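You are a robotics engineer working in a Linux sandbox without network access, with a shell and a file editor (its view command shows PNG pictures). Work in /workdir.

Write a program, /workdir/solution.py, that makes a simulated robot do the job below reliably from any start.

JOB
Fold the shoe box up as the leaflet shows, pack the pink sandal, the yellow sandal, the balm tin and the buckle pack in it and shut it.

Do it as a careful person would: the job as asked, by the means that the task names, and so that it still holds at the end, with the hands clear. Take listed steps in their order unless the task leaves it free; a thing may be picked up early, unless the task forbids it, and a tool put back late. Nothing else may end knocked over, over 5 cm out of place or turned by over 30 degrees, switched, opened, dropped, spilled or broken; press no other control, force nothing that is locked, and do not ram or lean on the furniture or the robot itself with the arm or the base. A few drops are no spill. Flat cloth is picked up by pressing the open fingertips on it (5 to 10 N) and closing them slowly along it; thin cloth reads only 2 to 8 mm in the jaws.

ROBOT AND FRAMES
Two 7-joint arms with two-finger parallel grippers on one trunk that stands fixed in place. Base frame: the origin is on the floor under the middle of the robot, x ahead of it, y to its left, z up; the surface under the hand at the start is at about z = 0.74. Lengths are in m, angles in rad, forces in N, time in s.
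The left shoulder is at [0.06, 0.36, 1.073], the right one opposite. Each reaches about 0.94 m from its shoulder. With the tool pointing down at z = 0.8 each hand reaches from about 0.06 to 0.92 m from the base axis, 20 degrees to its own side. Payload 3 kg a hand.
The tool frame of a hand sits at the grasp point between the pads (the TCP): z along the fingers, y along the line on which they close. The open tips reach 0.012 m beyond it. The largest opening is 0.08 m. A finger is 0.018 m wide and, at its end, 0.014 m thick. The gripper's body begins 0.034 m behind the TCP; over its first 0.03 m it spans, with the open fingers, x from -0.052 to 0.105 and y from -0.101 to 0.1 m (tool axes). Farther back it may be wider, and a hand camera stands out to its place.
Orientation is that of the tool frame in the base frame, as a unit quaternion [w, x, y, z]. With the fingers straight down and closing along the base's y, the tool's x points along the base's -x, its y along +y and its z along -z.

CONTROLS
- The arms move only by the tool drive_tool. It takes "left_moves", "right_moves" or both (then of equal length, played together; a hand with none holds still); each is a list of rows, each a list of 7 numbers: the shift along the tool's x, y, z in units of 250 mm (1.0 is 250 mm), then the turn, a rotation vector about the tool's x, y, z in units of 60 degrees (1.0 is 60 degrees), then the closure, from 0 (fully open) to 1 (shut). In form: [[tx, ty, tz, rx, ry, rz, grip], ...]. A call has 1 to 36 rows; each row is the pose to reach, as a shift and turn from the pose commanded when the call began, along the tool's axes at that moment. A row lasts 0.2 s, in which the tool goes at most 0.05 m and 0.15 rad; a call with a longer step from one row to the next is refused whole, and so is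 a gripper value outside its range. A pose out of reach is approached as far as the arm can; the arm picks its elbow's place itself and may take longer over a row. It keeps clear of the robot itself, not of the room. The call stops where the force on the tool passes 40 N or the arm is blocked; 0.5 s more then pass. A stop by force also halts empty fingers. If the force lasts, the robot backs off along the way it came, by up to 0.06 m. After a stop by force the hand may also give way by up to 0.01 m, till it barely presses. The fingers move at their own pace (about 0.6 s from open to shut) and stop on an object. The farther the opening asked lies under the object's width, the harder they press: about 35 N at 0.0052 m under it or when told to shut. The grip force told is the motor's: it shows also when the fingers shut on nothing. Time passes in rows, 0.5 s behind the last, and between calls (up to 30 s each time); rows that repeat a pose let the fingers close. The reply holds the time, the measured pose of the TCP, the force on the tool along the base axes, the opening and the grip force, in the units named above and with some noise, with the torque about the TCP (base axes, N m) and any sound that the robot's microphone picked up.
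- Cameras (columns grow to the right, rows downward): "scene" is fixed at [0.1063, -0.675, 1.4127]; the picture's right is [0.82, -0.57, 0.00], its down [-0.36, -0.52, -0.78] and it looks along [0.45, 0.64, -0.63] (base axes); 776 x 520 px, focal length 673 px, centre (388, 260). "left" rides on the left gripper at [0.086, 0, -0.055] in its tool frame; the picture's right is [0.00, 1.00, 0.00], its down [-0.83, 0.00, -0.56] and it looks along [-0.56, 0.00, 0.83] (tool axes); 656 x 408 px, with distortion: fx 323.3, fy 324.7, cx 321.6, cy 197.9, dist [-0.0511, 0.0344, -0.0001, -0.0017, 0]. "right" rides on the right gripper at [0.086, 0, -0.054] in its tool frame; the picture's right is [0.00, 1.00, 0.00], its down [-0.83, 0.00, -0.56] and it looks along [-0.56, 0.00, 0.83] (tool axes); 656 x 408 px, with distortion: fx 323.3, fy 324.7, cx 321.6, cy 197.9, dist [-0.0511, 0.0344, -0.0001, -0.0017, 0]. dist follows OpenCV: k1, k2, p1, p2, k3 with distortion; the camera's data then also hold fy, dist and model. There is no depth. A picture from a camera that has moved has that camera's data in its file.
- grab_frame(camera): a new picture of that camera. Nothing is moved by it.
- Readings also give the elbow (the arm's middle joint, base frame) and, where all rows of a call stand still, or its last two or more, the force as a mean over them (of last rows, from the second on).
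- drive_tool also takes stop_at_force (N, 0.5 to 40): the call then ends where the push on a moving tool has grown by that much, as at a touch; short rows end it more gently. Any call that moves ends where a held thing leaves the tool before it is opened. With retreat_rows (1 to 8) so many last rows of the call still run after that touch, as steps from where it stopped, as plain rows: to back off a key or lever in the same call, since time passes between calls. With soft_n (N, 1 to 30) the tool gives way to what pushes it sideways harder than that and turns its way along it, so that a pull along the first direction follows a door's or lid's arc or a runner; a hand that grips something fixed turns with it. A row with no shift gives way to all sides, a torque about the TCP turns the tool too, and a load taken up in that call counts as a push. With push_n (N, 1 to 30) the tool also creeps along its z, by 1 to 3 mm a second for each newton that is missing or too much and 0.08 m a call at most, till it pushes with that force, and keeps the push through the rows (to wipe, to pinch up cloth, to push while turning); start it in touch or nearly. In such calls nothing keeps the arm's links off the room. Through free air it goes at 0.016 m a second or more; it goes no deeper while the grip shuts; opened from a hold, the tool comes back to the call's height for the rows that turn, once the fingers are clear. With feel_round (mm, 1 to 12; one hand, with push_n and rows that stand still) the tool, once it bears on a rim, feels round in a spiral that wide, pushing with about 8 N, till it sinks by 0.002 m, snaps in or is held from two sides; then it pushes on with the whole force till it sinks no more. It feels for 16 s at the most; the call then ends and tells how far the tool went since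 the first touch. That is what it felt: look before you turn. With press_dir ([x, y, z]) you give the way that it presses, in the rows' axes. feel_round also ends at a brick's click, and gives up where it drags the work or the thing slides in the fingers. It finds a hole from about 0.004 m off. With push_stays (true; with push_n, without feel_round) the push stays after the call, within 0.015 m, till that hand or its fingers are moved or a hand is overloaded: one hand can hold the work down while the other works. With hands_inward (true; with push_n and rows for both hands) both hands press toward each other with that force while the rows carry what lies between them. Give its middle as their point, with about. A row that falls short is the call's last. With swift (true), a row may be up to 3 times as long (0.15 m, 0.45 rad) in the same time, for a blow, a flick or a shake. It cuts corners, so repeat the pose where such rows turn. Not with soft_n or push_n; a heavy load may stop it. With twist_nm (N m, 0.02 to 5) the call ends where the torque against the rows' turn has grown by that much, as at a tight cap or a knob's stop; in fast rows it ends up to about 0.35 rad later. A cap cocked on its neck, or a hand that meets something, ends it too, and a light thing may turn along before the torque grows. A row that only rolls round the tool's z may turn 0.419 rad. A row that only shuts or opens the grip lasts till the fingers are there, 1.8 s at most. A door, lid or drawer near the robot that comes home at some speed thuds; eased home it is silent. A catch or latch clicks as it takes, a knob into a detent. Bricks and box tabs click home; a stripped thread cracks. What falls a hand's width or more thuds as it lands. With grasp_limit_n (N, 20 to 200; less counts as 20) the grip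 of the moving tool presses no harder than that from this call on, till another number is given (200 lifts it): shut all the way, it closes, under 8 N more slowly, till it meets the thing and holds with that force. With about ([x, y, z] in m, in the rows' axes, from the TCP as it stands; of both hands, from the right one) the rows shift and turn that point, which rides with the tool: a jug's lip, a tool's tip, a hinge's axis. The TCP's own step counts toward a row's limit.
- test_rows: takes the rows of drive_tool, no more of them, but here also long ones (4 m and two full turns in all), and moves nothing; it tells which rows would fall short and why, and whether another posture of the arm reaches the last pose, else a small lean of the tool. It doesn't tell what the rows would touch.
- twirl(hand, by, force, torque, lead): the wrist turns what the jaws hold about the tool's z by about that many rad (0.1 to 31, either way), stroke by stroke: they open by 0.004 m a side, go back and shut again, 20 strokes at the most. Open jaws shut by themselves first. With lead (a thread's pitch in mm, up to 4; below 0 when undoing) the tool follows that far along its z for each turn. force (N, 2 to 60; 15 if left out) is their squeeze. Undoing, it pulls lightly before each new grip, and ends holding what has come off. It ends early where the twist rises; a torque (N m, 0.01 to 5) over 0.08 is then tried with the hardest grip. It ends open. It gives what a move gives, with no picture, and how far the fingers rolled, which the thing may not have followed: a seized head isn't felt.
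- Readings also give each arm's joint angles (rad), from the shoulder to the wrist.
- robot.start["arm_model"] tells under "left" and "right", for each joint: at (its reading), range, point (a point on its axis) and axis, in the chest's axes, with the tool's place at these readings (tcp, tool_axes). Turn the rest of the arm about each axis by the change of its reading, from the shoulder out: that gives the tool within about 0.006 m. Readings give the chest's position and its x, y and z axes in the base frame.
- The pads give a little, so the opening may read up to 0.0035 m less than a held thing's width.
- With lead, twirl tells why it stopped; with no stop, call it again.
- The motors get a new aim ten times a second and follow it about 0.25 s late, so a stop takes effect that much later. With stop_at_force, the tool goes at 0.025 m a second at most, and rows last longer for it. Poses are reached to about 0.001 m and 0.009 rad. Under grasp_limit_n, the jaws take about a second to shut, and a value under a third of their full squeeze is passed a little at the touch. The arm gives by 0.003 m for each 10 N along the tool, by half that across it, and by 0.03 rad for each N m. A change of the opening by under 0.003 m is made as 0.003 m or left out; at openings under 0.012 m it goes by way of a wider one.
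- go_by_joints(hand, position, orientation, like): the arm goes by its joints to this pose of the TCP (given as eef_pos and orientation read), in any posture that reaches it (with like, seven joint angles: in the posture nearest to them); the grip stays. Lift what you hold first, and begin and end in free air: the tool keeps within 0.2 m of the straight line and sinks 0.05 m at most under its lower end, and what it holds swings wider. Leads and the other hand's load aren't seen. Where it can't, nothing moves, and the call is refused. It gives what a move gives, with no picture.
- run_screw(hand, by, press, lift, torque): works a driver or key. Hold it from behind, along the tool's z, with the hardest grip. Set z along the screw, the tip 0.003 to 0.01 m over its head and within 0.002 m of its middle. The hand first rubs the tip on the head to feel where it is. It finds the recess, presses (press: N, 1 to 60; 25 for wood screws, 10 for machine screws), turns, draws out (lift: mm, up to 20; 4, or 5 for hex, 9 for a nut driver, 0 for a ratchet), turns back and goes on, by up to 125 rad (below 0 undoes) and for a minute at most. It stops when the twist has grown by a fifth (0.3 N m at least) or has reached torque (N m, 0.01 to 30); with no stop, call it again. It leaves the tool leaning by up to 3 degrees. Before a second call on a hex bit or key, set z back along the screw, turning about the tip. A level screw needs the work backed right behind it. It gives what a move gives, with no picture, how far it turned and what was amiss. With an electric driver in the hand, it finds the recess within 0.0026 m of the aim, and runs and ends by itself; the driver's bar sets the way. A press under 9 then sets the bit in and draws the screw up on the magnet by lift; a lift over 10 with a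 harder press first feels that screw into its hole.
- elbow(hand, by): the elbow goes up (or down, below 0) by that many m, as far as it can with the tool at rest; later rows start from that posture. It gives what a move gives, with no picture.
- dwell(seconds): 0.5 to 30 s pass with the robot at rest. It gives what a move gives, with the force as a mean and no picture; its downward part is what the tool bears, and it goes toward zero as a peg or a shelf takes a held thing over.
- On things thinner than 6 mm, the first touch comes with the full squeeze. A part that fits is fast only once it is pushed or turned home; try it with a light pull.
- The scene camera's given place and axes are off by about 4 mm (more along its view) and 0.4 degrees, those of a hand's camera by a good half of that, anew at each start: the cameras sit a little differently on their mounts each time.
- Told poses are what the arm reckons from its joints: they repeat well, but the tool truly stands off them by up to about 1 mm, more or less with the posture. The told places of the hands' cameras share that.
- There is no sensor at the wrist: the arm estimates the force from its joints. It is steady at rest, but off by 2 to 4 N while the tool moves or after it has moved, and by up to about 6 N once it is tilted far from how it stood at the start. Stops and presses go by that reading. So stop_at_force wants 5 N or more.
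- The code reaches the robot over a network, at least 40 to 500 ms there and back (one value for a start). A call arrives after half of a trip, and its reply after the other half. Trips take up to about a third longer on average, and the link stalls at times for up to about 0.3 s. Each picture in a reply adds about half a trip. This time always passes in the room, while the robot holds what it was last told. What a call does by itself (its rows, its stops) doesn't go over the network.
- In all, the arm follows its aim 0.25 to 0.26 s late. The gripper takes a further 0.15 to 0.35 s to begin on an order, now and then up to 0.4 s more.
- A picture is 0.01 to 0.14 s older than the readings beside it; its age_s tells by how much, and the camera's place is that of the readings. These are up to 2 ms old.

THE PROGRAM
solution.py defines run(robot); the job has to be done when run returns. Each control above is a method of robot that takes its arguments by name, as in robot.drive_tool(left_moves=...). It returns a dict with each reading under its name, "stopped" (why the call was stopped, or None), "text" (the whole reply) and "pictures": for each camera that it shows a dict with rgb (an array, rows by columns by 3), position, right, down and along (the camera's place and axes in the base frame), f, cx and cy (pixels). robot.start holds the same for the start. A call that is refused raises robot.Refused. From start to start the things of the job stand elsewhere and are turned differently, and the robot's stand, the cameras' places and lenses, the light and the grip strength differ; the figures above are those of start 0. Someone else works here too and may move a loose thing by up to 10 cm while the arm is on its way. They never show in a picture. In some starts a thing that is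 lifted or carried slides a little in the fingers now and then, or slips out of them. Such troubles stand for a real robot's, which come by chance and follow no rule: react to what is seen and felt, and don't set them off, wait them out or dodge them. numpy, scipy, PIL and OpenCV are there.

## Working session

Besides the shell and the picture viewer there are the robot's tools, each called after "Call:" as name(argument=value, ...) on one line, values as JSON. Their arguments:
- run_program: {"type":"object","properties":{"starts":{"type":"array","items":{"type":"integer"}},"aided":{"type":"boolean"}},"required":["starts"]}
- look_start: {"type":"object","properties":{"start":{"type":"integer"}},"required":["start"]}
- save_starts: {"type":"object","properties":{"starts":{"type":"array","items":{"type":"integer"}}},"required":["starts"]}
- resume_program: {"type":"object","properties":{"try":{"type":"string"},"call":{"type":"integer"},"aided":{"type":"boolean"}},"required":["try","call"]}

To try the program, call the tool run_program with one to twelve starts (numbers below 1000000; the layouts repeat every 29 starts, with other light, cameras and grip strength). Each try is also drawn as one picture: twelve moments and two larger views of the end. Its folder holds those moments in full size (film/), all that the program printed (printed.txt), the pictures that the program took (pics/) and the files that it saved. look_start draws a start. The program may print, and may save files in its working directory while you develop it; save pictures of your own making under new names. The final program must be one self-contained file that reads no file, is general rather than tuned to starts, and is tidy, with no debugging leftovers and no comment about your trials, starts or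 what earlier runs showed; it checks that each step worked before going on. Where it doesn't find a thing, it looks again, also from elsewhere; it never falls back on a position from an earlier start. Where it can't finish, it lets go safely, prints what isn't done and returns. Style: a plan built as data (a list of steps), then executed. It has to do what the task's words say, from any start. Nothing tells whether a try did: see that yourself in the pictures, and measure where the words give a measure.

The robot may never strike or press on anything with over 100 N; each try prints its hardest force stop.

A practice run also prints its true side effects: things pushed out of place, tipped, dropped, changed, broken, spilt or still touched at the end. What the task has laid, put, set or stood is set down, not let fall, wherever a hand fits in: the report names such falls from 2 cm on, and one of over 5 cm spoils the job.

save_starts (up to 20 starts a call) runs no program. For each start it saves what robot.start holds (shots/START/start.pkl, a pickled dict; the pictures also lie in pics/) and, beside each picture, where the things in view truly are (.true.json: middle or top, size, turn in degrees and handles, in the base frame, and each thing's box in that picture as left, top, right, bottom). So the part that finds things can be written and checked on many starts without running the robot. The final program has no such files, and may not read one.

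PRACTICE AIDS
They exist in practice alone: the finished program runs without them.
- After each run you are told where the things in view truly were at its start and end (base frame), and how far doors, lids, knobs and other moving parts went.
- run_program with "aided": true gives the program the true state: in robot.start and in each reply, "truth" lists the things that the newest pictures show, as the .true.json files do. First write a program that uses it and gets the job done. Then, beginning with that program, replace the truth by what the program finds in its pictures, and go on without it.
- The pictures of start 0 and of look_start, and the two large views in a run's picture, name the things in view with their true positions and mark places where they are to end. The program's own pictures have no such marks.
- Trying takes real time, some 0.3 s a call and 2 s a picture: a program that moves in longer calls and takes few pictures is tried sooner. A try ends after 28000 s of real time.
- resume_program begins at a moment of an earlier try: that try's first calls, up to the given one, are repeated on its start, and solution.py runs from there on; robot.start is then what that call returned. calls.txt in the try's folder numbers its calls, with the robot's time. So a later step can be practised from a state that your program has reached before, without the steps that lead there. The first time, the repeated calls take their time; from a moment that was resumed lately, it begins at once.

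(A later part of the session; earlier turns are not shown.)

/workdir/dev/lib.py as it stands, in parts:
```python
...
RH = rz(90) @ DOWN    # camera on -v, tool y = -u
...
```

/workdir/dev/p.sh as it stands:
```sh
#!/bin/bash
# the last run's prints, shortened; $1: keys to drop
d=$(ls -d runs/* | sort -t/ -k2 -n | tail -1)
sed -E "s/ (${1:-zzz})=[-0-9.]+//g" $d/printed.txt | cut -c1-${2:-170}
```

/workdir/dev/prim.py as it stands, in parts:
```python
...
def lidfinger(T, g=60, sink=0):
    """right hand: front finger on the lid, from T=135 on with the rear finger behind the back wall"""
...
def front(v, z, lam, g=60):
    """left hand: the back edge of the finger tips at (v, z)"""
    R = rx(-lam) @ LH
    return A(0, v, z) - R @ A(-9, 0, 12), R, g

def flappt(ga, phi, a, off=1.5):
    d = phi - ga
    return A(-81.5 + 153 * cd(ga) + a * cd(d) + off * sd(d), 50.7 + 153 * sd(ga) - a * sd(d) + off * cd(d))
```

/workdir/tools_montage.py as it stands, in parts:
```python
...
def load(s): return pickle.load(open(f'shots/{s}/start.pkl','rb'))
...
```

Call:
resume_program(try="058_start16", call=218, aided=true)

```text
start 16: the program ran to its end; ended at 459 s after 30 calls; force stops 0; side effects: none; picture: runs/059_start16/film.png
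truly, at the start (base frame, m): shoe box middle [0.522, 0.097, 0.741], turned -175.0 degrees; pink sandal middle [0.419, 0.385, 0.76], turned 167.0 degrees; shoe box inside top [0.522, 0.096, 0.743], turned -175.0 degrees; yellow sandal middle [0.414, -0.405, 0.76], turned -136.0 degrees; balm tin middle [0.75, 0.258, 0.75], turned -134.0 degrees; buckle pack middle [0.554, -0.323, 0.751], turned -135.0 degrees; shoe box inner wall middle [0.509, 0.258, 0.741], turned to -0.0 degrees (shut 90.0, open 0.0); shoe box wall top middle [0.511, 0.231, 0.741], turned to -0.0 degrees (shut 90.0, open 0.0); shoe box front wall middle [0.513, 0.203, 0.741], turned to -0.0 degrees (shut 90.0, open 0.0); shoe box lid flap middle [0.548, -0.206, 0.741], turned to 0.0 degrees (shut 90.0, open 0.0); shoe box right front ear middle [0.383, 0.193, 0.741], turned to -0.0 degrees (shut 90.0, open 0.0); shoe box lid middle [0.54, -0.109, 0.741], turned to 0.0 degrees (shut 90.0, open 0.0); shoe box left front ear middle [0.644, 0.215, 0.741], turned to -0.0 degrees (shut 90.0, open 0.0); shoe box left lid wing middle [0.66, -0.102, 0.741], turned to 0.0 degrees (shut 90.0, open 0.0); shoe box right side middle [0.392, 0.086, 0.741], turned to 0.0 degrees (shut 90.0, open 0.0); shoe box right lid wing middle [0.42, -0.123, 0.741], turned to 0.0 degrees (shut 90.0, open 0.0)
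truly, at the end (base frame, m): shoe box middle [0.528, 0.1, 0.741], turned -174.0 degrees; pink sandal middle [0.419, 0.385, 0.76], turned 167.0 degrees; shoe box inside top [0.529, 0.098, 0.743], turned -174.0 degrees; yellow sandal middle [0.414, -0.405, 0.76], turned -136.0 degrees; balm tin middle [0.75, 0.258, 0.75], turned -134.0 degrees; buckle pack middle [0.554, -0.323, 0.751], turned -135.0 degrees; shoe box wall top middle [0.52, 0.178, 0.791], turned to 84.3 degrees (shut 90.0, open 0.0); shoe box front wall middle [0.52, 0.181, 0.766], turned to 89.4 degrees (shut 90.0, open 0.0); shoe box inner wall middle [0.521, 0.174, 0.767], turned to 94.9 degrees (shut 90.0, open 0.0); shoe box lid flap middle [0.521, 0.169, 0.764], turned to 84.9 degrees (shut 90.0, open 0.0); shoe box lid middle [0.529, 0.093, 0.787], turned to 94.8 degrees (shut 90.0, open 0.0); shoe box left lid wing middle [0.628, 0.105, 0.768], turned to 96.3 degrees (shut 90.0, open 0.0); shoe box left side middle [0.634, 0.111, 0.766], turned to 90.1 degrees (shut 90.0, open 0.0); shoe box right lid wing middle [0.431, 0.085, 0.768], turned to 100.2 degrees (shut 90.0, open 0.0); shoe box right side middle [0.423, 0.088, 0.766], turned to 90.1 degrees (shut 90.0, open 0.0); shoe box back wall middle [0.537, 0.017, 0.766], turned to 87.6 degrees (shut 90.0, open 0.0)
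truly, parts that move: shoe box inner wall turns from 90 (shut) to 0 (open) degrees: -0 at the start, -0 to 94.9 on the way, 94.9 at the end; shoe box wall top turns from 90 (shut) to 0 (open) degrees: -0 at the start, -0 to 84.3 on the way, 84.3 at the end; shoe box front wall turns from 90 (shut) to 0 (open) degrees: -0 at the start, -0 to 89.5 on the way, 89.4 at the end; shoe box lid flap turns from 90 (shut) to 0 (open) degrees: 0 at the start, 0 to 112.7 on the way, 84.9 at the end; shoe box right front ear turns from 90 (shut) to 0 (open) degrees: -0 at the start, -0 to -0 on the way, -0 at the end; shoe box lid turns from 90 (shut) to 0 (open) degrees: 0 at the start, 0 to 94.8 on the way, 94.8 at the end; shoe box left front ear turns from 90 (shut) to 0 (open) degrees: -0 at the start, -0 to -0 on the way, -0 at the end; shoe box left lid wing turns from 90 (shut) to 0 (open) degrees: 0 at the start, 0 to 96.3 on the way, 96.3 at the end
x [-1.  2.  1.] yaw -174.0 tilt 0 lf=60.6 bw=90.5 l=61.4 wt=84.3 lbe=90 fw=89.4 iw=94.9 rbe=90 llw=96.3 rlw=100.2 ls=90.1 rs=90.1
8 tuck 90 l [  0.3  83.7 103.7] e[0.3 0.8 0.5] F[-0.3  5.8  1.4] g60.4 | r z68.0 F[-3.5 -2.5  3.6]
9   [left] box [-0. -1.  1.] yaw -174.0 tilt 0 lf=82.7 bw=89.7 wt=84.3 l=63.4 iw=94.9 fw=89.4 lbe=89.6 rbe=89.6 llw=96.3 rlw=100.2 ls=90.1 rs=90.1
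10 tuck 110 l [-0.3 74.3 99.7] e[-0.3  1.4  0.5] F[-0.3  6.4 -0.3] g60.4 | r z68.4 F[-3.2 -4.   2.9]
11   [left] box [-0. -1.  1.] yaw -174.0 tilt 0 lf=104.5 bw=89.1 wt=84.3 l=63.6 iw=94.9 fw=89.4 lbe=89.5 rbe=89.5 llw=96.3 rlw=100.2 ls=90.1 rs=90.1
12 down 20 l [ 0.2 74.7 82.6] e[ 0.2  0.6 -0.2] F[-1.   5.7 -0.2] g60.4 | r [  0.9 -64.1  67.4] e[ 0.9 -1.2  0.5] F[-1.5 -6.1  4. ] g60.7
13   [left] box [ 1. -1.  1.] yaw -174.0 tilt 0 lf=112.7 wt=84.3 bw=90.5 l=68.3 iw=94.9 fw=89.4 lbe=90 rbe=90 llw=96.3 rlw=100.2 ls=90.1 rs=90.1
15 down 16 l [-0.2 76.1 79.8] e[-0.2  1.1  0. ] F[-1.9  4.9  0.2] g60.4 | r [  1.1 -62.9  66.4] e[ 1.1 -1.5  0.9] F[-3.  -3.   5.8] g61.1
16   [left] box [ 1. -1.  1.] yaw -174.0 tilt 0 lf=111.9 wt=84.3 bw=90.3 l=72.2 iw=94.9 fw=89.4 llw=96.3 rlw=100.2 ls=90.1 rs=90.1
18 down 12 l [-0.1 77.8 76.4] e[-0.1  1.4 -0.1] F[-1.4  5.7 -0.9] g60.4 | r [  1.8 -60.8  65.5] e[ 1.8 -0.9  1.5] F[-0.9 -5.8  4.9] g60.7
19   [left] box [ 1. -1.  1.] yaw -174.0 tilt 0 lf=110.6 wt=84.3 bw=90.2 iw=94.9 fw=89.4 l=76 llw=96.3 rlw=100.2 ls=90.1 rs=90.1
21 leave l [ -0.  151.9 108.9] e[-0.  -0.3  0.3] F[-0.7  1.7 -0.3] g60.4 | r z64.8 F[ 0.3 -2.5  4.4]
22   [scene] box [0. 0. 1.] yaw -174.0 tilt 0 bw=90.2 l=76.6 lf=96.6 wt=84.3 fw=89.4 iw=94.9 llw=96.3 rlw=100.2 ls=90.1 rs=90.1
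23 180 l z108.8 F[-0.4  1.3 -0.3] | r [  0.4 -55.6  58.6] e[ 0.4  0.3 -0.3] F[-0.8 -1.1  4.9] g61.1
24   [scene] box [-1.  2.  1.] yaw -174.0 tilt 0 bw=89.5 l=90.7 wt=84.3 fw=89.4 iw=94.9 lf=89.4 llw=96.3 rlw=100.2 ls=90.1 rs=90.1
25 sink l z108.8 F[-0.4  1.7 -0.1] | r [  0.1 -54.2  58.1] e[0.1 0.7 1.1] F[-1.6 -1.9  5.5] g61.1
26   [scene] box [-1.  3.  1.] yaw -174.0 tilt 0 bw=88.9 l=93.6 wt=84.3 fw=89.4 iw=94.9 lf=86.3 llw=96.3 rlw=100.2 ls=90.1 rs=90.1
27 away l z108.7 F[-0.9  1.8  0.6] | r [   0.1 -203.4  206.4] e[ 0.1  1.5 -0.6] F[ 0.3 -1.4  1.9] g61.1
28   [scene] box [-2.  2.  1.] yaw -174.0 tilt 0 wt=84.3 fw=89.4 iw=94.9 lf=84.9 l=94.8 llw=96.3 ls=90.1 rlw=100.2 rs=90.1 bw=87.6
29   [scene] box [-2.  2.  1.] yaw -174.0 tilt 0 wt=84.3 fw=89.4 iw=94.9 lf=84.9 l=94.8 llw=96.3 ls=90.1 rlw=100.2 rs=90.1 bw=87.6
```

```bash
cd /workdir; dev/p.sh 'iw|wt|fw|ls|rs|lfe|rfe|llw|rlw|lbe|rbe' | head -16
```

```text
2 leave l [ -0.5 153.3 144.2] e[-0.5 -1.  -0.5] F[-1.3  0.9 -1. ] g60.4 | r z73.4 F[-3.3  0.3  4.5]
3 152 l z145.3 F[-0.2  1.5 -2.6] | r [ -0.2 -65.8  69. ] e[-0.2  0.4 -0.3] F[ 0.5 -1.7  5.4] g61.4
4   [left] box [-0.  7.  1.] yaw -174.0 tilt 0 bw=90.5 l=57.2 lf=49.2
6 tuck 60 l [ -0.1  93.4 115.2] e[-0.1 -0.5  0.3] F[0.6 0.3 0.7] g60.4 | r z68.0 F[-2.4  0.7  3.1]
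7   [left] box [-1.  2.  1.] yaw -174.0 tilt 0 lf=60.6 bw=90.5 l=61.4
8 tuck 90 l [  0.3  83.7 103.7] e[0.3 0.8 0.5] F[-0.3  5.8  1.4] g60.4 | r z68.0 F[-3.5 -2.5  3.6]
9   [left] box [-0. -1.  1.] yaw -174.0 tilt 0 lf=82.7 bw=89.7 l=63.4
10 tuck 110 l [-0.3 74.3 99.7] e[-0.3  1.4  0.5] F[-0.3  6.4 -0.3] g60.4 | r z68.4 F[-3.2 -4.   2.9]
11   [left] box [-0. -1.  1.] yaw -174.0 tilt 0 lf=104.5 bw=89.1 l=63.6
12 down 20 l [ 0.2 74.7 82.6] e[ 0.2  0.6 -0.2] F[-1.   5.7 -0.2] g60.4 | r [  0.9 -64.1  67.4] e[ 0.9 -1.2  0.5] F[-1.5 -6.1  4. ] g60.7
13   [left] box [ 1. -1.  1.] yaw -174.0 tilt 0 lf=112.7 bw=90.5 l=68.3
15 down 16 l [-0.2 76.1 79.8] e[-0.2  1.1  0. ] F[-1.9  4.9  0.2] g60.4 | r [  1.1 -62.9  66.4] e[ 1.1 -1.5  0.9] F[-3.  -3.   5.8] g61.1
16   [left] box [ 1. -1.  1.] yaw -174.0 tilt 0 lf=111.9 bw=90.3 l=72.2
18 down 12 l [-0.1 77.8 76.4] e[-0.1  1.4 -0.1] F[-1.4  5.7 -0.9] g60.4 | r [  1.8 -60.8  65.5] e[ 1.8 -0.9  1.5] F[-0.9 -5.8  4.9] g60.7
19   [left] box [ 1. -1.  1.] yaw -174.0 tilt 0 lf=110.6 bw=90.2 l=76
21 leave l [ -0.  151.9 108.9] e[-0.  -0.3  0.3] F[-0.7  1.7 -0.3] g60.4 | r z64.8 F[ 0.3 -2.5  4.4]
```

```bash
cd /workdir
ls shots/3 shots/3/pics; cat shots/3/pics/000_left.json; python3 - <<'EOF'
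import cv2,numpy as np,pickle
ims=[]
for s in range(0,29):
    d=pickle.load(open(f'/workdir/shots/{s}/start.pkl','rb'))
    if s<12:
        for c in ('left','right'): ims.append(cv2.resize(cv2.rotate(d['pictures'][c]['rgb'][:,:,::-1],cv2.ROTATE_180),(328,204),interpolation=cv2.INTER_AREA))
    print(s,np.round(np.array(d['left_eef_pos'])*1000),np.round(np.array(d['right_eef_pos'])*1000),np.round(d['chest position'],3), end=' | ' if s%2==0 else '\n')
cv2.imwrite('/workdir/tmp/a.png',np.vstack([np.hstack(ims[i:i+4]) for i in range(0,24,4)]))
EOF
```

```text
shots/3:
pics
start.pkl

shots/3/pics:
000_left.json
000_left.png
000_left.true.json
000_right.json
000_right.png
000_right.true.json
000_scene.json
000_scene.png
000_scene.true.json
{"position": [0.4619, 0.3088, 1.1217], "right": [0.0009, 1.0, 0.0008], "down": [0.8272, -0.0012, 0.562], "along": [0.562, 0.0002, -0.8272], "f": 323.3, "cx": 321.6, "cy": 197.9, "fy": 324.7, "dist": [-0.0511, 0.0344, -0.0001, -0.0017, 0], "model": "radial", "age_s": 0.034}0 [ 493.  274. 1041.] [ 642. -156. 1006.] [0.    0.    1.073] | 1 [ 575.  232. 1022.] [ 499. -243.  988.] [0.    0.    1.073]
2 [ 508.  182. 1017.] [ 543. -263.  992.] [0.    0.    1.073] | 3 [ 548.  309. 1067.] [ 589. -208. 1042.] [ 0.    -0.     1.073]
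4 [ 581.  208. 1064.] [ 464. -277. 1011.] [-0.    -0.     1.073] | 5 [ 619.  318. 1080.] [ 659. -183. 1040.] [0.    0.    1.073]
6 [550. 360. 999.] [ 584. -218. 1040.] [-0.    -0.     1.073] | 7 [ 507.  250. 1048.] [ 642. -168. 1080.] [ 0.    -0.     1.073]
8 [ 574.  173. 1003.] [ 529. -259.  995.] [ 0.    -0.     1.073] | 9 [ 555.  281. 1026.] [ 634. -222.  992.] [-0.    -0.     1.073]
10 [516. 257. 994.] [ 639. -170. 1076.] [-0.     0.     1.073] | 11 [ 462.  306. 1044.] [ 508. -117. 1004.] [-0.     0.     1.073]
12 [ 493.  298. 1058.] [ 582. -246. 1066.] [0.    0.    1.073] | 13 [ 468.  281. 1019.] [ 493. -174. 1061.] [ 0.    -0.     1.073]
14 [ 495.  261. 1021.] [ 596. -279. 1068.] [0.    0.    1.073] | 15 [ 588.  316. 1033.] [ 625. -196. 1071.] [ 0.    -0.     1.073]
16 [ 470.  262. 1044.] [ 570. -238. 1058.] [-0.     0.     1.073] | 17 [ 552.  351. 1002.] [ 539.  -90. 1014.] [-0.    -0.     1.073]
18 [ 520.  235. 1071.] [ 577. -244. 1044.] [ 0.    -0.     1.073] | 19 [ 530.  170. 1022.] [ 570. -304. 1051.] [0.    0.    1.073]
20 [ 644.  230. 1046.] [ 578. -266. 1076.] [ 0.    -0.     1.073] | 21 [ 580.  195. 1073.] [ 541. -229. 1008.] [-0.    -0.     1.073]
22 [ 528.  267. 1018.] [ 579. -180. 1017.] [0.    0.    1.073] | 23 [ 485.  250. 1037.] [ 506. -138. 1047.] [-0.    -0.     1.073]
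24 [ 467.  349. 1044.] [ 406.  -61. 1078.] [0.    0.    1.073] | 25 [ 526.  152. 1003.] [ 561. -329.  999.] [ 0.    -0.     1.073]
26 [548. 104. 975.] [ 449. -266.  996.] [-0.     0.     1.073] | 27 [ 642.  242. 1039.] [ 515. -205. 1032.] [ 0.    -0.     1.073]
28 [ 583.  368. 1010.] [ 502. -171. 1043.] [-0.     0.     1.073] | 
```

View /workdir/tmp/a.png

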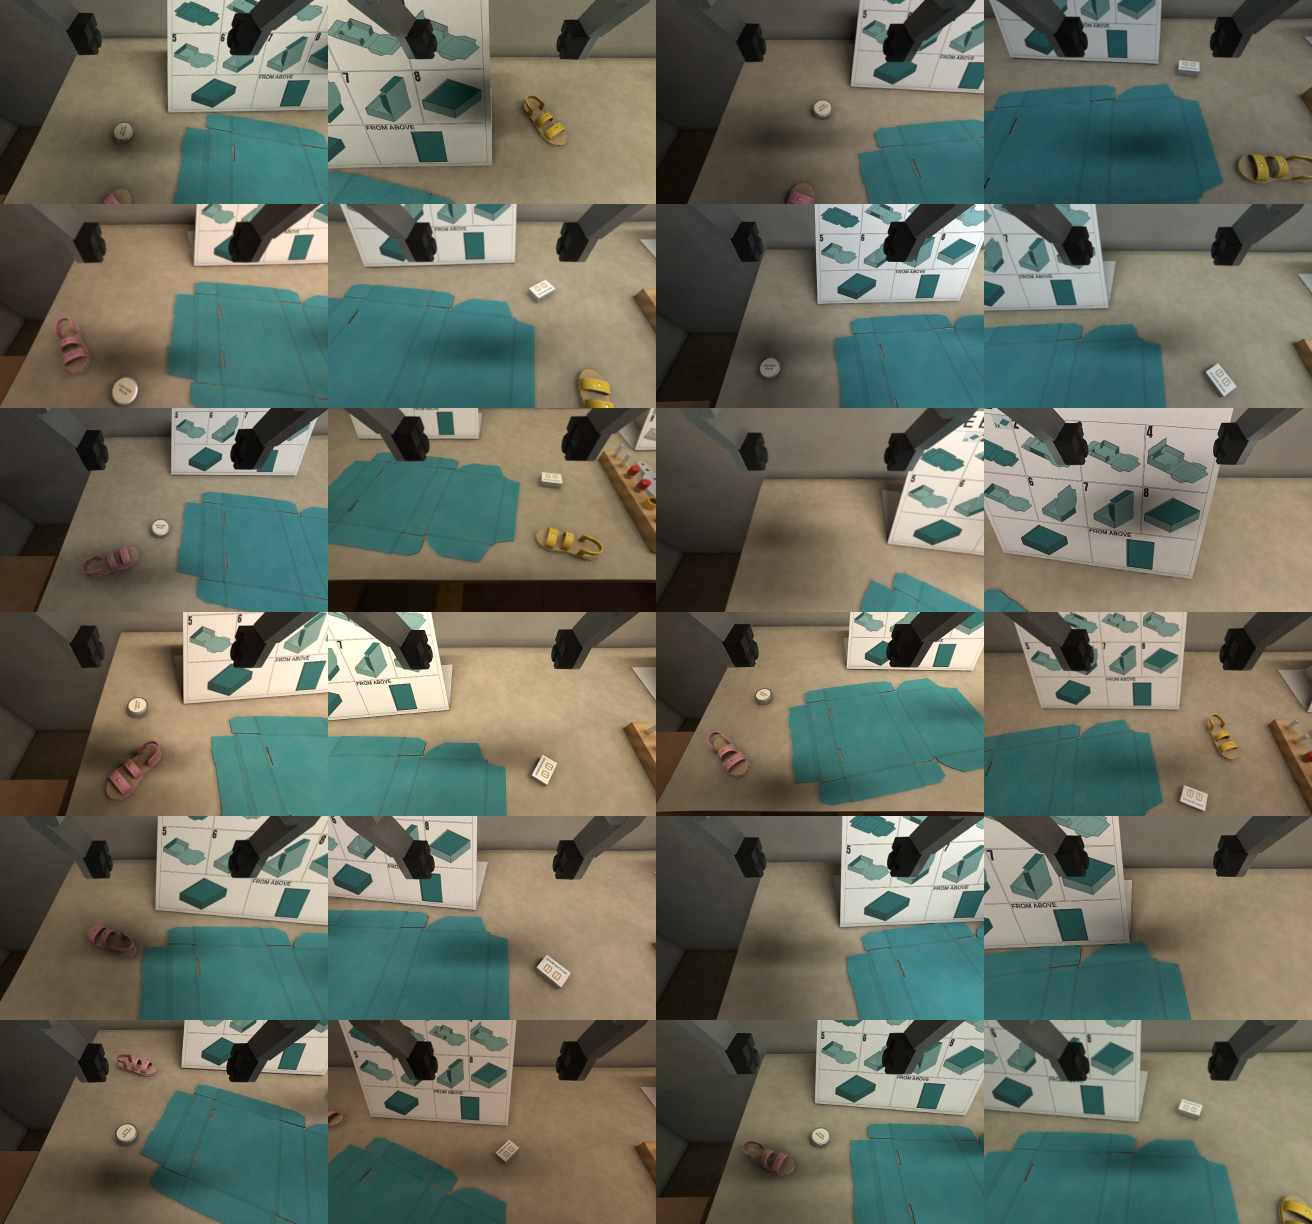

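```bash
cd /workdir; ls; ls dev tmp
```

```text
dev
pics
runs
shots
solution.py
start0
tmp
tools_montage.py
tools_truth.py
dev:
e1.py
e10.py
e11.py
e12.py
e13.py
e14.py
e15.py
e16.py
e17.py
e18.py
e19.py
e2.py
e20.py
e21.py
e22.py
e23.py
e24.py
e3.py
e4.py
e5.py
e6.py
e7.py
e8.py
e9.py
lib.py
mk.sh
p.sh
prim.py
roll2.py
vis.py

tmp:
a.png
b.png
g.py
m.png
rect.py
top.py
```

```bash
cd /workdir; cat dev/lib.py; cat dev/prim.py
```

```text
import numpy as np, cv2, pickle
np.set_printoptions(suppress=True)
from scipy.spatial.transform import Rotation as Rot

DOWN = np.diag([-1.0, 1.0, -1.0])
def rz(a): return Rot.from_euler('z', a, degrees=True).as_matrix()
def ry(a): return Rot.from_euler('y', a, degrees=True).as_matrix()
def rx(a): return Rot.from_euler('x', a, degrees=True).as_matrix()
def q2m(q): return Rot.from_quat([q[1], q[2], q[3], q[0]]).as_matrix()
def sd(a): return np.sin(np.radians(a))
def cd(a): return np.cos(np.radians(a))
def A(*a): return np.array(a, float)
TABLE = 740.0
LH = rz(-90) @ DOWN   # camera on +v, tool y = +u
RH = rz(90) @ DOWN    # camera on -v, tool y = -u

class Bot:
    """poses in mm in the box frame"""
    def __init__(s, robot):
        s.r = robot; s.last = robot.start
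        s.O = A(0, 0, TABLE); s.B = np.eye(3)
        s.cmd = {h: s.wpose(h) for h in ('left', 'right')}
        s.g = {h: s.last[h + '_finger_gap'] * 1000 for h in s.cmd}
        s.g = {h: 80 if g > 79 else 0 if g < 1 else g for h, g in s.g.items()}
        s.n = 0; s.T = {}; s.shots = []
    def frame(s, x, y, yaw): s.O = A(x, y, TABLE); s.B = rz(yaw)
    def wpose(s, h): return np.array(s.last[h + '_eef_pos']) * 1000, q2m(s.last[h + '_orientation'])
    def pose(s, h):
        p, R = s.wpose(h); return s.B.T @ (p - s.O), s.B.T @ R
    def aim(s, h):
        p, R = s.cmd[h]; return s.B.T @ (p - s.O), s.B.T @ R
    def force(s, h): return s.B.T @ np.array(s.last[h + '_force'])
    def go(s, left=None, right=None, step=40, turn=0.13, tag='', quiet=False, **kw):
        paths = {h: (p if isinstance(p, list) else [p]) for h, p in (('left', left), ('right', right)) if p is not None}
        N = max(len(p) for p in paths.values())
        cur = {h: s.cmd[h] + (s.g[h],) for h in paths}; seq = {h: [] for h in paths}
        for i in range(N):
            nxt = {}
            for h, p in paths.items():
                w = p[min(i, len(p) - 1)]
                nxt[h] = (s.O + s.B @ np.array(w[0], float), s.B @ w[1], w[2] if len(w) > 2 else cur[h][2])
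            n = max(int(max(np.linalg.norm(nxt[h][0] - cur[h][0]) / step, Rot.from_matrix(cur[h][1].T @ nxt[h][1]).magnitude() / turn) - 1e-6) + 1 for h in paths)
            for h in paths:
                a, b = cur[h], nxt[h]; w = Rot.from_matrix(a[1].T @ b[1]).as_rotvec()
                for k in range(1, n + 1):
                    t = k / n
                    seq[h].append((a[0] + t * (b[0] - a[0]), a[1] @ Rot.from_rotvec(w * t).as_matrix(), a[2] + t * (b[2] - a[2])))
            cur = nxt
        M = len(next(iter(seq.values())))
        for i in range(0, M, 36):
            args = {}
            for h in paths:
                p0, R0 = s.cmd[h]
                args[h + '_moves'] = [[float(x) for x in list(R0.T @ (p - p0) / 250) + list(Rot.from_matrix(R0.T @ R).as_rotvec() / (np.pi / 3)) + [np.clip(1 - g / 80, 0, 1)]] for p, R, g in seq[h][i:i + 36]]
            s.last = s.r.drive_tool(**args, **kw); s.n += 1
            for h in paths:
                e = seq[h][i:i + 36][-1]; s.cmd[h] = e[:2]; s.g[h] = e[2]
                err = np.linalg.norm(s.wpose(h)[0] - e[0])
                if s.last['stopped'] or 'out of reach' in s.last['text'] or 'push_n' in kw or 'soft_n' in kw: s.cmd[h] = s.wpose(h)
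            for ln in s.last['text'].split('\n'):
                if not ln.startswith(('left_', 'right_', 'chest', 'clock', 'stops so', 'truth')) and 'joints allow' not in ln and 'as much as was asked' not in ln: print('   !', ln[:330])
            with open('log.txt', 'a') as f: f.write(f'--- {s.n} {tag}\n' + s.last['text'] + '\n')
            if s.last['stopped'] or 'out of reach' in s.last['text']: break
        if not quiet:
            print(f'{s.n}', tag, ' | '.join(f"{h[0]} {np.round(s.pose(h)[0], 1)} e{np.round(s.pose(h)[0] - s.aim(h)[0], 1)} F{np.round(s.force(h), 1)} g{s.last[h + '_finger_gap'] * 1000:.1f}" if h in paths else f"{h[0]} z{s.pose(h)[0][2]:.1f} F{np.round(s.force(h), 1)}" for h in ('left', 'right')))
        return s.last
    def snap(s, cam, show=True):
        r = s.r.grab_frame(camera=cam); s.n += 1
        s.shots.append(r['pictures'][cam])
        if 'truth' in r:
            T = r['truth']; T = T['things'] if isinstance(T, dict) else T
            o = []
            for t in T:
                s.T[t['name']] = t
                if t['name'] == 'shoe box':
                    c = s.B.T @ (np.array(t['centre']) * 1000 - s.O)
                    o.append(f"box {np.round(c)} yaw {t['yaw']} tilt {t['tilt']}")
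                elif 'now' in t and abs(t['now']) > 0.4:
                    o.append(''.join(w[0] for w in t['name'].split()[2:]) + f"={t['now']:g}")
            if show: print(f'{s.n}   [{cam}]', ' '.join(o))
        return r['pictures'][cam]
    def save(s): pickle.dump(s.shots, open('shots.pkl', 'wb'))
    def here(s):
        T = s.r.start['truth']; T = T['things'] if isinstance(T, dict) else T
        t = [t for t in T if t['name'] == 'shoe box'][0]
        s.frame(t['centre'][0] * 1000, t['centre'][1] * 1000, t['yaw'] - 180)
    def fix(s):
        t = s.T['shoe box']; s.frame(t['centre'][0] * 1000, t['centre'][1] * 1000, t['yaw'] - 180)
Z = A(0, 0, 1)
class Fold:
    """a crease: e points from it to the panel's free edge, d is its distance from the box's middle, L the panel's width"""
    def __init__(s, hand, R0, e, d, w, L):
        s.hand, s.R0, s.e, s.d, s.w, s.L = hand, R0, A(*e, 0), d, w, L
        s.t = np.cross(Z, s.e); s.sy = np.sign(s.e @ R0[:, 1])
    def pose(s, r, z, tilt=3, g=80):
        R = Rot.from_rotvec(s.t * np.radians(tilt)).as_matrix() @ s.R0
        return s.e * (s.d + r) + np.abs(s.t) * s.w + Z * z - R @ A(0, s.sy * g / 2, 12), R, g
    def tip(s, b):
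        p, R = b.pose(s.hand); q = p + R @ A(0, s.sy * b.last[s.hand + '_finger_gap'] * 500, 12)
        return A(q @ s.e - s.d, q[2])
    def face(s, rho, th): return rho * cd(th) + 1.5 * sd(th), 1.5 + rho * sd(th) - 1.5 * cd(th)

def mv(b, hand, path, **kw): return b.go(**{hand: path}, **kw)

def rise(b, hand, z=95):
    p, R0 = b.aim(hand)
    mv(b, hand, (A(p[0], p[1], max(p[2], z)), R0), quiet=True); b.cmd[hand] = b.wpose(hand)

def hold(b, hand, u, v, R, g=70, n=22):
    h = A(u, v, 0); rise(b, hand)
    mv(b, hand, [(h + 90 * Z, R, g)] + [(h + z * Z, R, g) for z in (35, 22, 19, 18)], quiet=True)
    mv(b, hand, [b.aim(hand)] * 6, push_n=n, push_stays=True, quiet=True)

def lift(b, f, n=14, to=24, z=-.5, d=7, more=2):
    P = f.pose; L = f.L
    mv(b, f.hand, [P(L + 5, h) for h in (70, 15, 6, 3, 1.5)] + [P(L + 3, z + 1)] + [P(L + r, z) for r in np.arange(2, -d - .1, -1)], quiet=True)
    t = ' '
    for i in range(5):
        F = b.force(f.hand); t += f' d{d:.0f} {f.tip(b).round(1)} F{F @ f.e:.0f},{F[2]:.0f}'
        if F @ f.e > n - 1 or i == 4: break
        d += np.clip((n - F @ f.e) / 1.2, 1.5, 4)
        mv(b, f.hand, [P(L - d, z)], step=1, quiet=True)
    mv(b, f.hand, [P(L * cd(a) - d - more * min(1, a / 8), 1 + L * sd(a)) for a in np.array([.2, .45, .75, 1]) * to], quiet=True)
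    print(t, 'lifted', f.tip(b).round(1), b.force(f.hand).round(1))
    mv(b, f.hand, [P(L * cd(to) - d / 2, 1 + L * sd(to)), P(L + 7, 3 + L * sd(to))], quiet=True)
    b.snap(f.hand)

def arc(f, a0, a1, ov, squeeze=4, tilt=3, g=80, da=8):
    """the pad's poses that take the panel from a0 to a1, its end ov under the panel's edge"""
    out = []
    lean = tilt
    for a in np.linspace(a0, a1, int(abs(a1 - a0) / da) + 2):
        tilt = lean(a) if callable(lean) else lean
        if a < 90 - tilt:
            r, z = f.face(f.L, a)
            out.append(f.pose(r - ov * sd(tilt) - squeeze * np.clip((60 - a) / 40, 0, 1), z - ov, tilt, g))
        else: out.append(f.pose(*f.face(f.L - ov, a), tilt, g))
    return out

def ear(b, hand, R0, su, sv, rho, to, wait, side=90, a0=0):
    """su, sv: the corner"""
    zt = 24; uh = 106.5 + (zt + 8) / np.tan(np.radians(side))
    def P(a, back=0):
        r = rho if a <= 90 else rho - 14
        du = -r * sd(a) + (1.5 + back) * cd(a) - (0 if a <= 90 else 14); dv = r * cd(a) + (1.5 + back) * sd(a) + 9
        return A(su * (uh + du - 40), sv * (78.5 + dv), zt + 12), R0, 80
    s = P(a0, 12)
    mv(b, hand, [(s[0] + 60 * Z, R0, 80), s] + [P(a) for a in np.linspace(a0, to, 15)], quiet=True)
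    b.r.dwell(seconds=wait)
    b.snap(hand); e = [P(a) for a in np.linspace(to, 50, 6)]
    mv(b, hand, e + [(e[-1][0] + 60 * Z, R0, 80)], quiet=True)

def roll_pose(phi, g, u=0, rho=32):
    """the left hand's pose with its inner finger on the inner wall, that being bent over by phi"""
    T2 = A(81.5 - 6.8 * sd(phi / 2), 50.5 + 6.8 * cd(phi / 2))
    r = rho + (14 if phi <= 90 else 0)
    v, z = T2 + r * A(-sd(phi), cd(phi)) + 1.5 * A(cd(phi), sd(phi))
    return A(u, v + (14 if phi <= 90 else 0) + g / 2, z + 12), DOWN, g


def table(b, f, tilt=2.5):
    P = lambda r, h: f.pose(r, h, tilt)
    mv(b, f.hand, [P(f.L + 6, h) for h in (70, 15, 6, 3, 2, 1, 0, -1, -2, -2)], quiet=True)
    return f.tip(b)[1]

def lift2(b, f, to=24, d=10, more=2, tilt=2.5, rest=4):
    L = f.L; z0 = table(b, f)
    P = lambda r, h: f.pose(r, h + z0, tilt)
    mv(b, f.hand, [P(L + 6, 2), P(L + 4, 1)] + [P(L + r, .5 - 2.5 * np.clip(-r / d * 1.3, 0, 1)) for r in np.arange(3, -d - .1, -1)], quiet=True)
    t = f'  z0 {z0:.1f} d{d} {(f.tip(b) - [L, z0]).round(1)} F{b.force(f.hand) @ f.e:.0f}'
    n = int(L * sd(to) / 8) + 1
    mv(b, f.hand, [P(L * cd(a) - d - more * min(1, a / 8), L * sd(a)) for a in np.r_[.4, 1:n + .1] / n * to], quiet=True)
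    print(t, 'lifted', f.tip(b).round(1), f'F{b.force(f.hand) @ f.e:.0f}')
    mv(b, f.hand, [P(L * cd(a) - d * .8, L * sd(a)) for a in np.linspace(to, rest, 5)[1:]] + [P(L - d / 3, L * sd(rest)), P(L + 7, L * sd(rest))], quiet=True)
    b.snap(f.hand)
    return z0

def pinned(f, r, z, zp=4.6):
    """the pad's tip at (r, z), the other finger just over the card"""
    t = np.degrees(np.arcsin((zp - z) / (80 if z < zp else 94)))
    return f.pose(r, z, min(t, 2.5))

def stroke1(b, f, to=26, d=9, more=2, rest=8, pin=True):
    L = f.L; z0 = table(b, f)
    P = (lambda r, h: pinned(f, r, h + z0, 4 + z0)) if pin else (lambda r, h: f.pose(r, h + z0, 2.5))
    mv(b, f.hand, [f.pose(L + r, z0 - .8 - 1.2 * np.clip(-r / d * 1.3, 0, 1), 2.5) for r in np.r_[5, 3:-d - .1:-1]], quiet=True)
    t = f'  z0 {z0:.1f} d{d} {(f.tip(b) - [L, z0]).round(1)} F{b.force(f.hand) @ f.e:.0f}'
    n = int(L * sd(to) / 6) + 1
    mv(b, f.hand, [P(L * cd(a) - d - more * min(1, a / 8), L * sd(a)) for a in np.r_[.4, 1:n + .1] / n * to], quiet=True)
    print(t, 'lifted', f.tip(b).round(1), f'F{b.force(f.hand) @ f.e:.0f}'); b.snap(f.hand)
    mv(b, f.hand, [P(L * cd(a) - d * .8, L * sd(a)) for a in np.linspace(to, rest, 5)[1:]] + [P(L - d / 3, L * sd(rest)), P(L + 7, L * sd(rest))], quiet=True)
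    b.snap(f.hand)
    return z0

def stroke2(b, f, z0, to=160, ov=6, squeeze=6, wait=10):
    L = f.L; path = [f.pose(L + r, z0 + z, 2.5) for r, z in ((6, 2), (4, .5), (2, 0), (0, 0), (-2, 0), (-4, 0))]
    def at(a):
        if a <= 100:
            r, z = f.face(L, a); o = ov + 3 * np.clip((a - 50) / 30, 0, 1)
            z = max(z - o, z0); t = np.degrees(np.arcsin((4 + z0 - z) / 94))
            return pinned(f, r - o * sd(t) - squeeze * np.clip((65 - a) / 35, 0, 1), z, 4 + z0)
        return pinned(f, *f.face(L - ov - 3, a), 4 + z0)
    path += [at(a) for a in np.arange(10, 101, 6)] + [at(a) for a in np.linspace(108, to, 8)]
    mv(b, f.hand, path, tag='over'); b.r.dwell(seconds=wait); b.snap(f.hand)
    mv(b, f.hand, [f.pose(*f.face(L - ov - 3, a), -5) for a in np.linspace(to - 15, 75, 6)] + [f.pose(20, 70)], quiet=True); b.snap(f.hand)

def s1(b, f, to=24, d=9, n=12, more=2, rest=4, pin=False):
    L = f.L; z0 = table(b, f)
    P = (lambda r, h: pinned(f, r, h + z0, 4 + z0)) if pin else (lambda r, h: f.pose(r, h + z0, 2.5))
    mv(b, f.hand, [f.pose(L + r, z0 - .8 - 1.2 * np.clip(-r / d * 1.3, 0, 1), 2.5) for r in np.r_[5, 3:-d - .1:-1]], quiet=True)
    t = f'  z0 {z0:.1f}'
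    for i in range(3):
        F = b.force(f.hand) @ f.e; t += f' d{d:.0f} {(f.tip(b) - [L, z0]).round(1)} F{F:.0f}'
        if F > n - 1 or i == 2: break
        d += np.clip((n - F) / 1.2, 1.5, 4)
        mv(b, f.hand, [f.pose(L - d, z0 - 2, 2.5)], step=1, quiet=True)
    k = int(L * sd(to) / 8) + 1
    mv(b, f.hand, [P(L * cd(a) - d - more * min(1, a / 8), L * sd(a)) for a in np.r_[.4, 1:k + .1] / k * to], quiet=True)
    print(t, 'lifted', f.tip(b).round(1), f'F{b.force(f.hand) @ f.e:.0f}')
    mv(b, f.hand, [P(L * cd(a) - d * .8, L * sd(a)) for a in np.linspace(to, rest, 5)[1:]] + [P(L - d / 3, L * sd(rest)), P(L + 7, L * sd(rest))], quiet=True)
    b.snap(f.hand)
    return z0

def lidpt(al, be, s=153, off=0):
    """(v, z) of the lid's point s from its hinge, off outside of its middle plane"""
    T = al + be
    return A(-81.5 - 49.2 * cd(al) - s * cd(T) - off * sd(T), 1.5 + 49.2 * sd(al) + s * sd(T) - off * cd(T))

def lidpush(al, be, ov, tilt, g=70):
    """right hand, finger sides behind the lid"""
    T = al + be; R = rx(tilt) @ RH
    if T < 90 - tilt: v, z = lidpt(al, be, 154.5, 1.5) - ov * A(-sd(tilt), cd(tilt))
    else: v, z = lidpt(al, be, 153 - ov, 1.5)
    return A(0, v, z) - R @ A(-9, 0, 12), R, g

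def lidfinger(T, g=60, sink=0):
    """right hand: front finger on the lid, from T=135 on with the rear finger behind the back wall"""
    if T >= 135:
        ga = 180 - T; lam = ga + 8
        for i in range(20):
            v, z = -83.5 + g * cd(lam), 42 + g * sd(lam)
            lam -= ((z - 50.7) * cd(ga) - (v + 81.5) * sd(ga) - 1.5 + sink) / g * 57
        R = rx(lam) @ DOWN
        return A(0, -83.5, 42) - R @ A(0, -g / 2, 12), R, g
    al = np.interp(T, [50, 110, 125], [42, 85, 90]); lam = 50; R = rx(lam) @ DOWN
    s = np.interp(T, [55, 90, 120, 135], [135, 110, 80, 55])
    v, z = lidpt(al, T - al, s + 14, 1.5)
    return A(0, v, z) - R @ A(0, g / 2 + 14, 12), R, g

def front(v, z, lam, g=60):
    """left hand: the back edge of the finger tips at (v, z)"""
    R = rx(-lam) @ LH
    return A(0, v, z) - R @ A(-9, 0, 12), R, g

def flappt(ga, phi, a, off=1.5):
    d = phi - ga
    return A(-81.5 + 153 * cd(ga) + a * cd(d) + off * sd(d), 50.7 + 153 * sd(ga) - a * sd(d) + off * cd(d))
```

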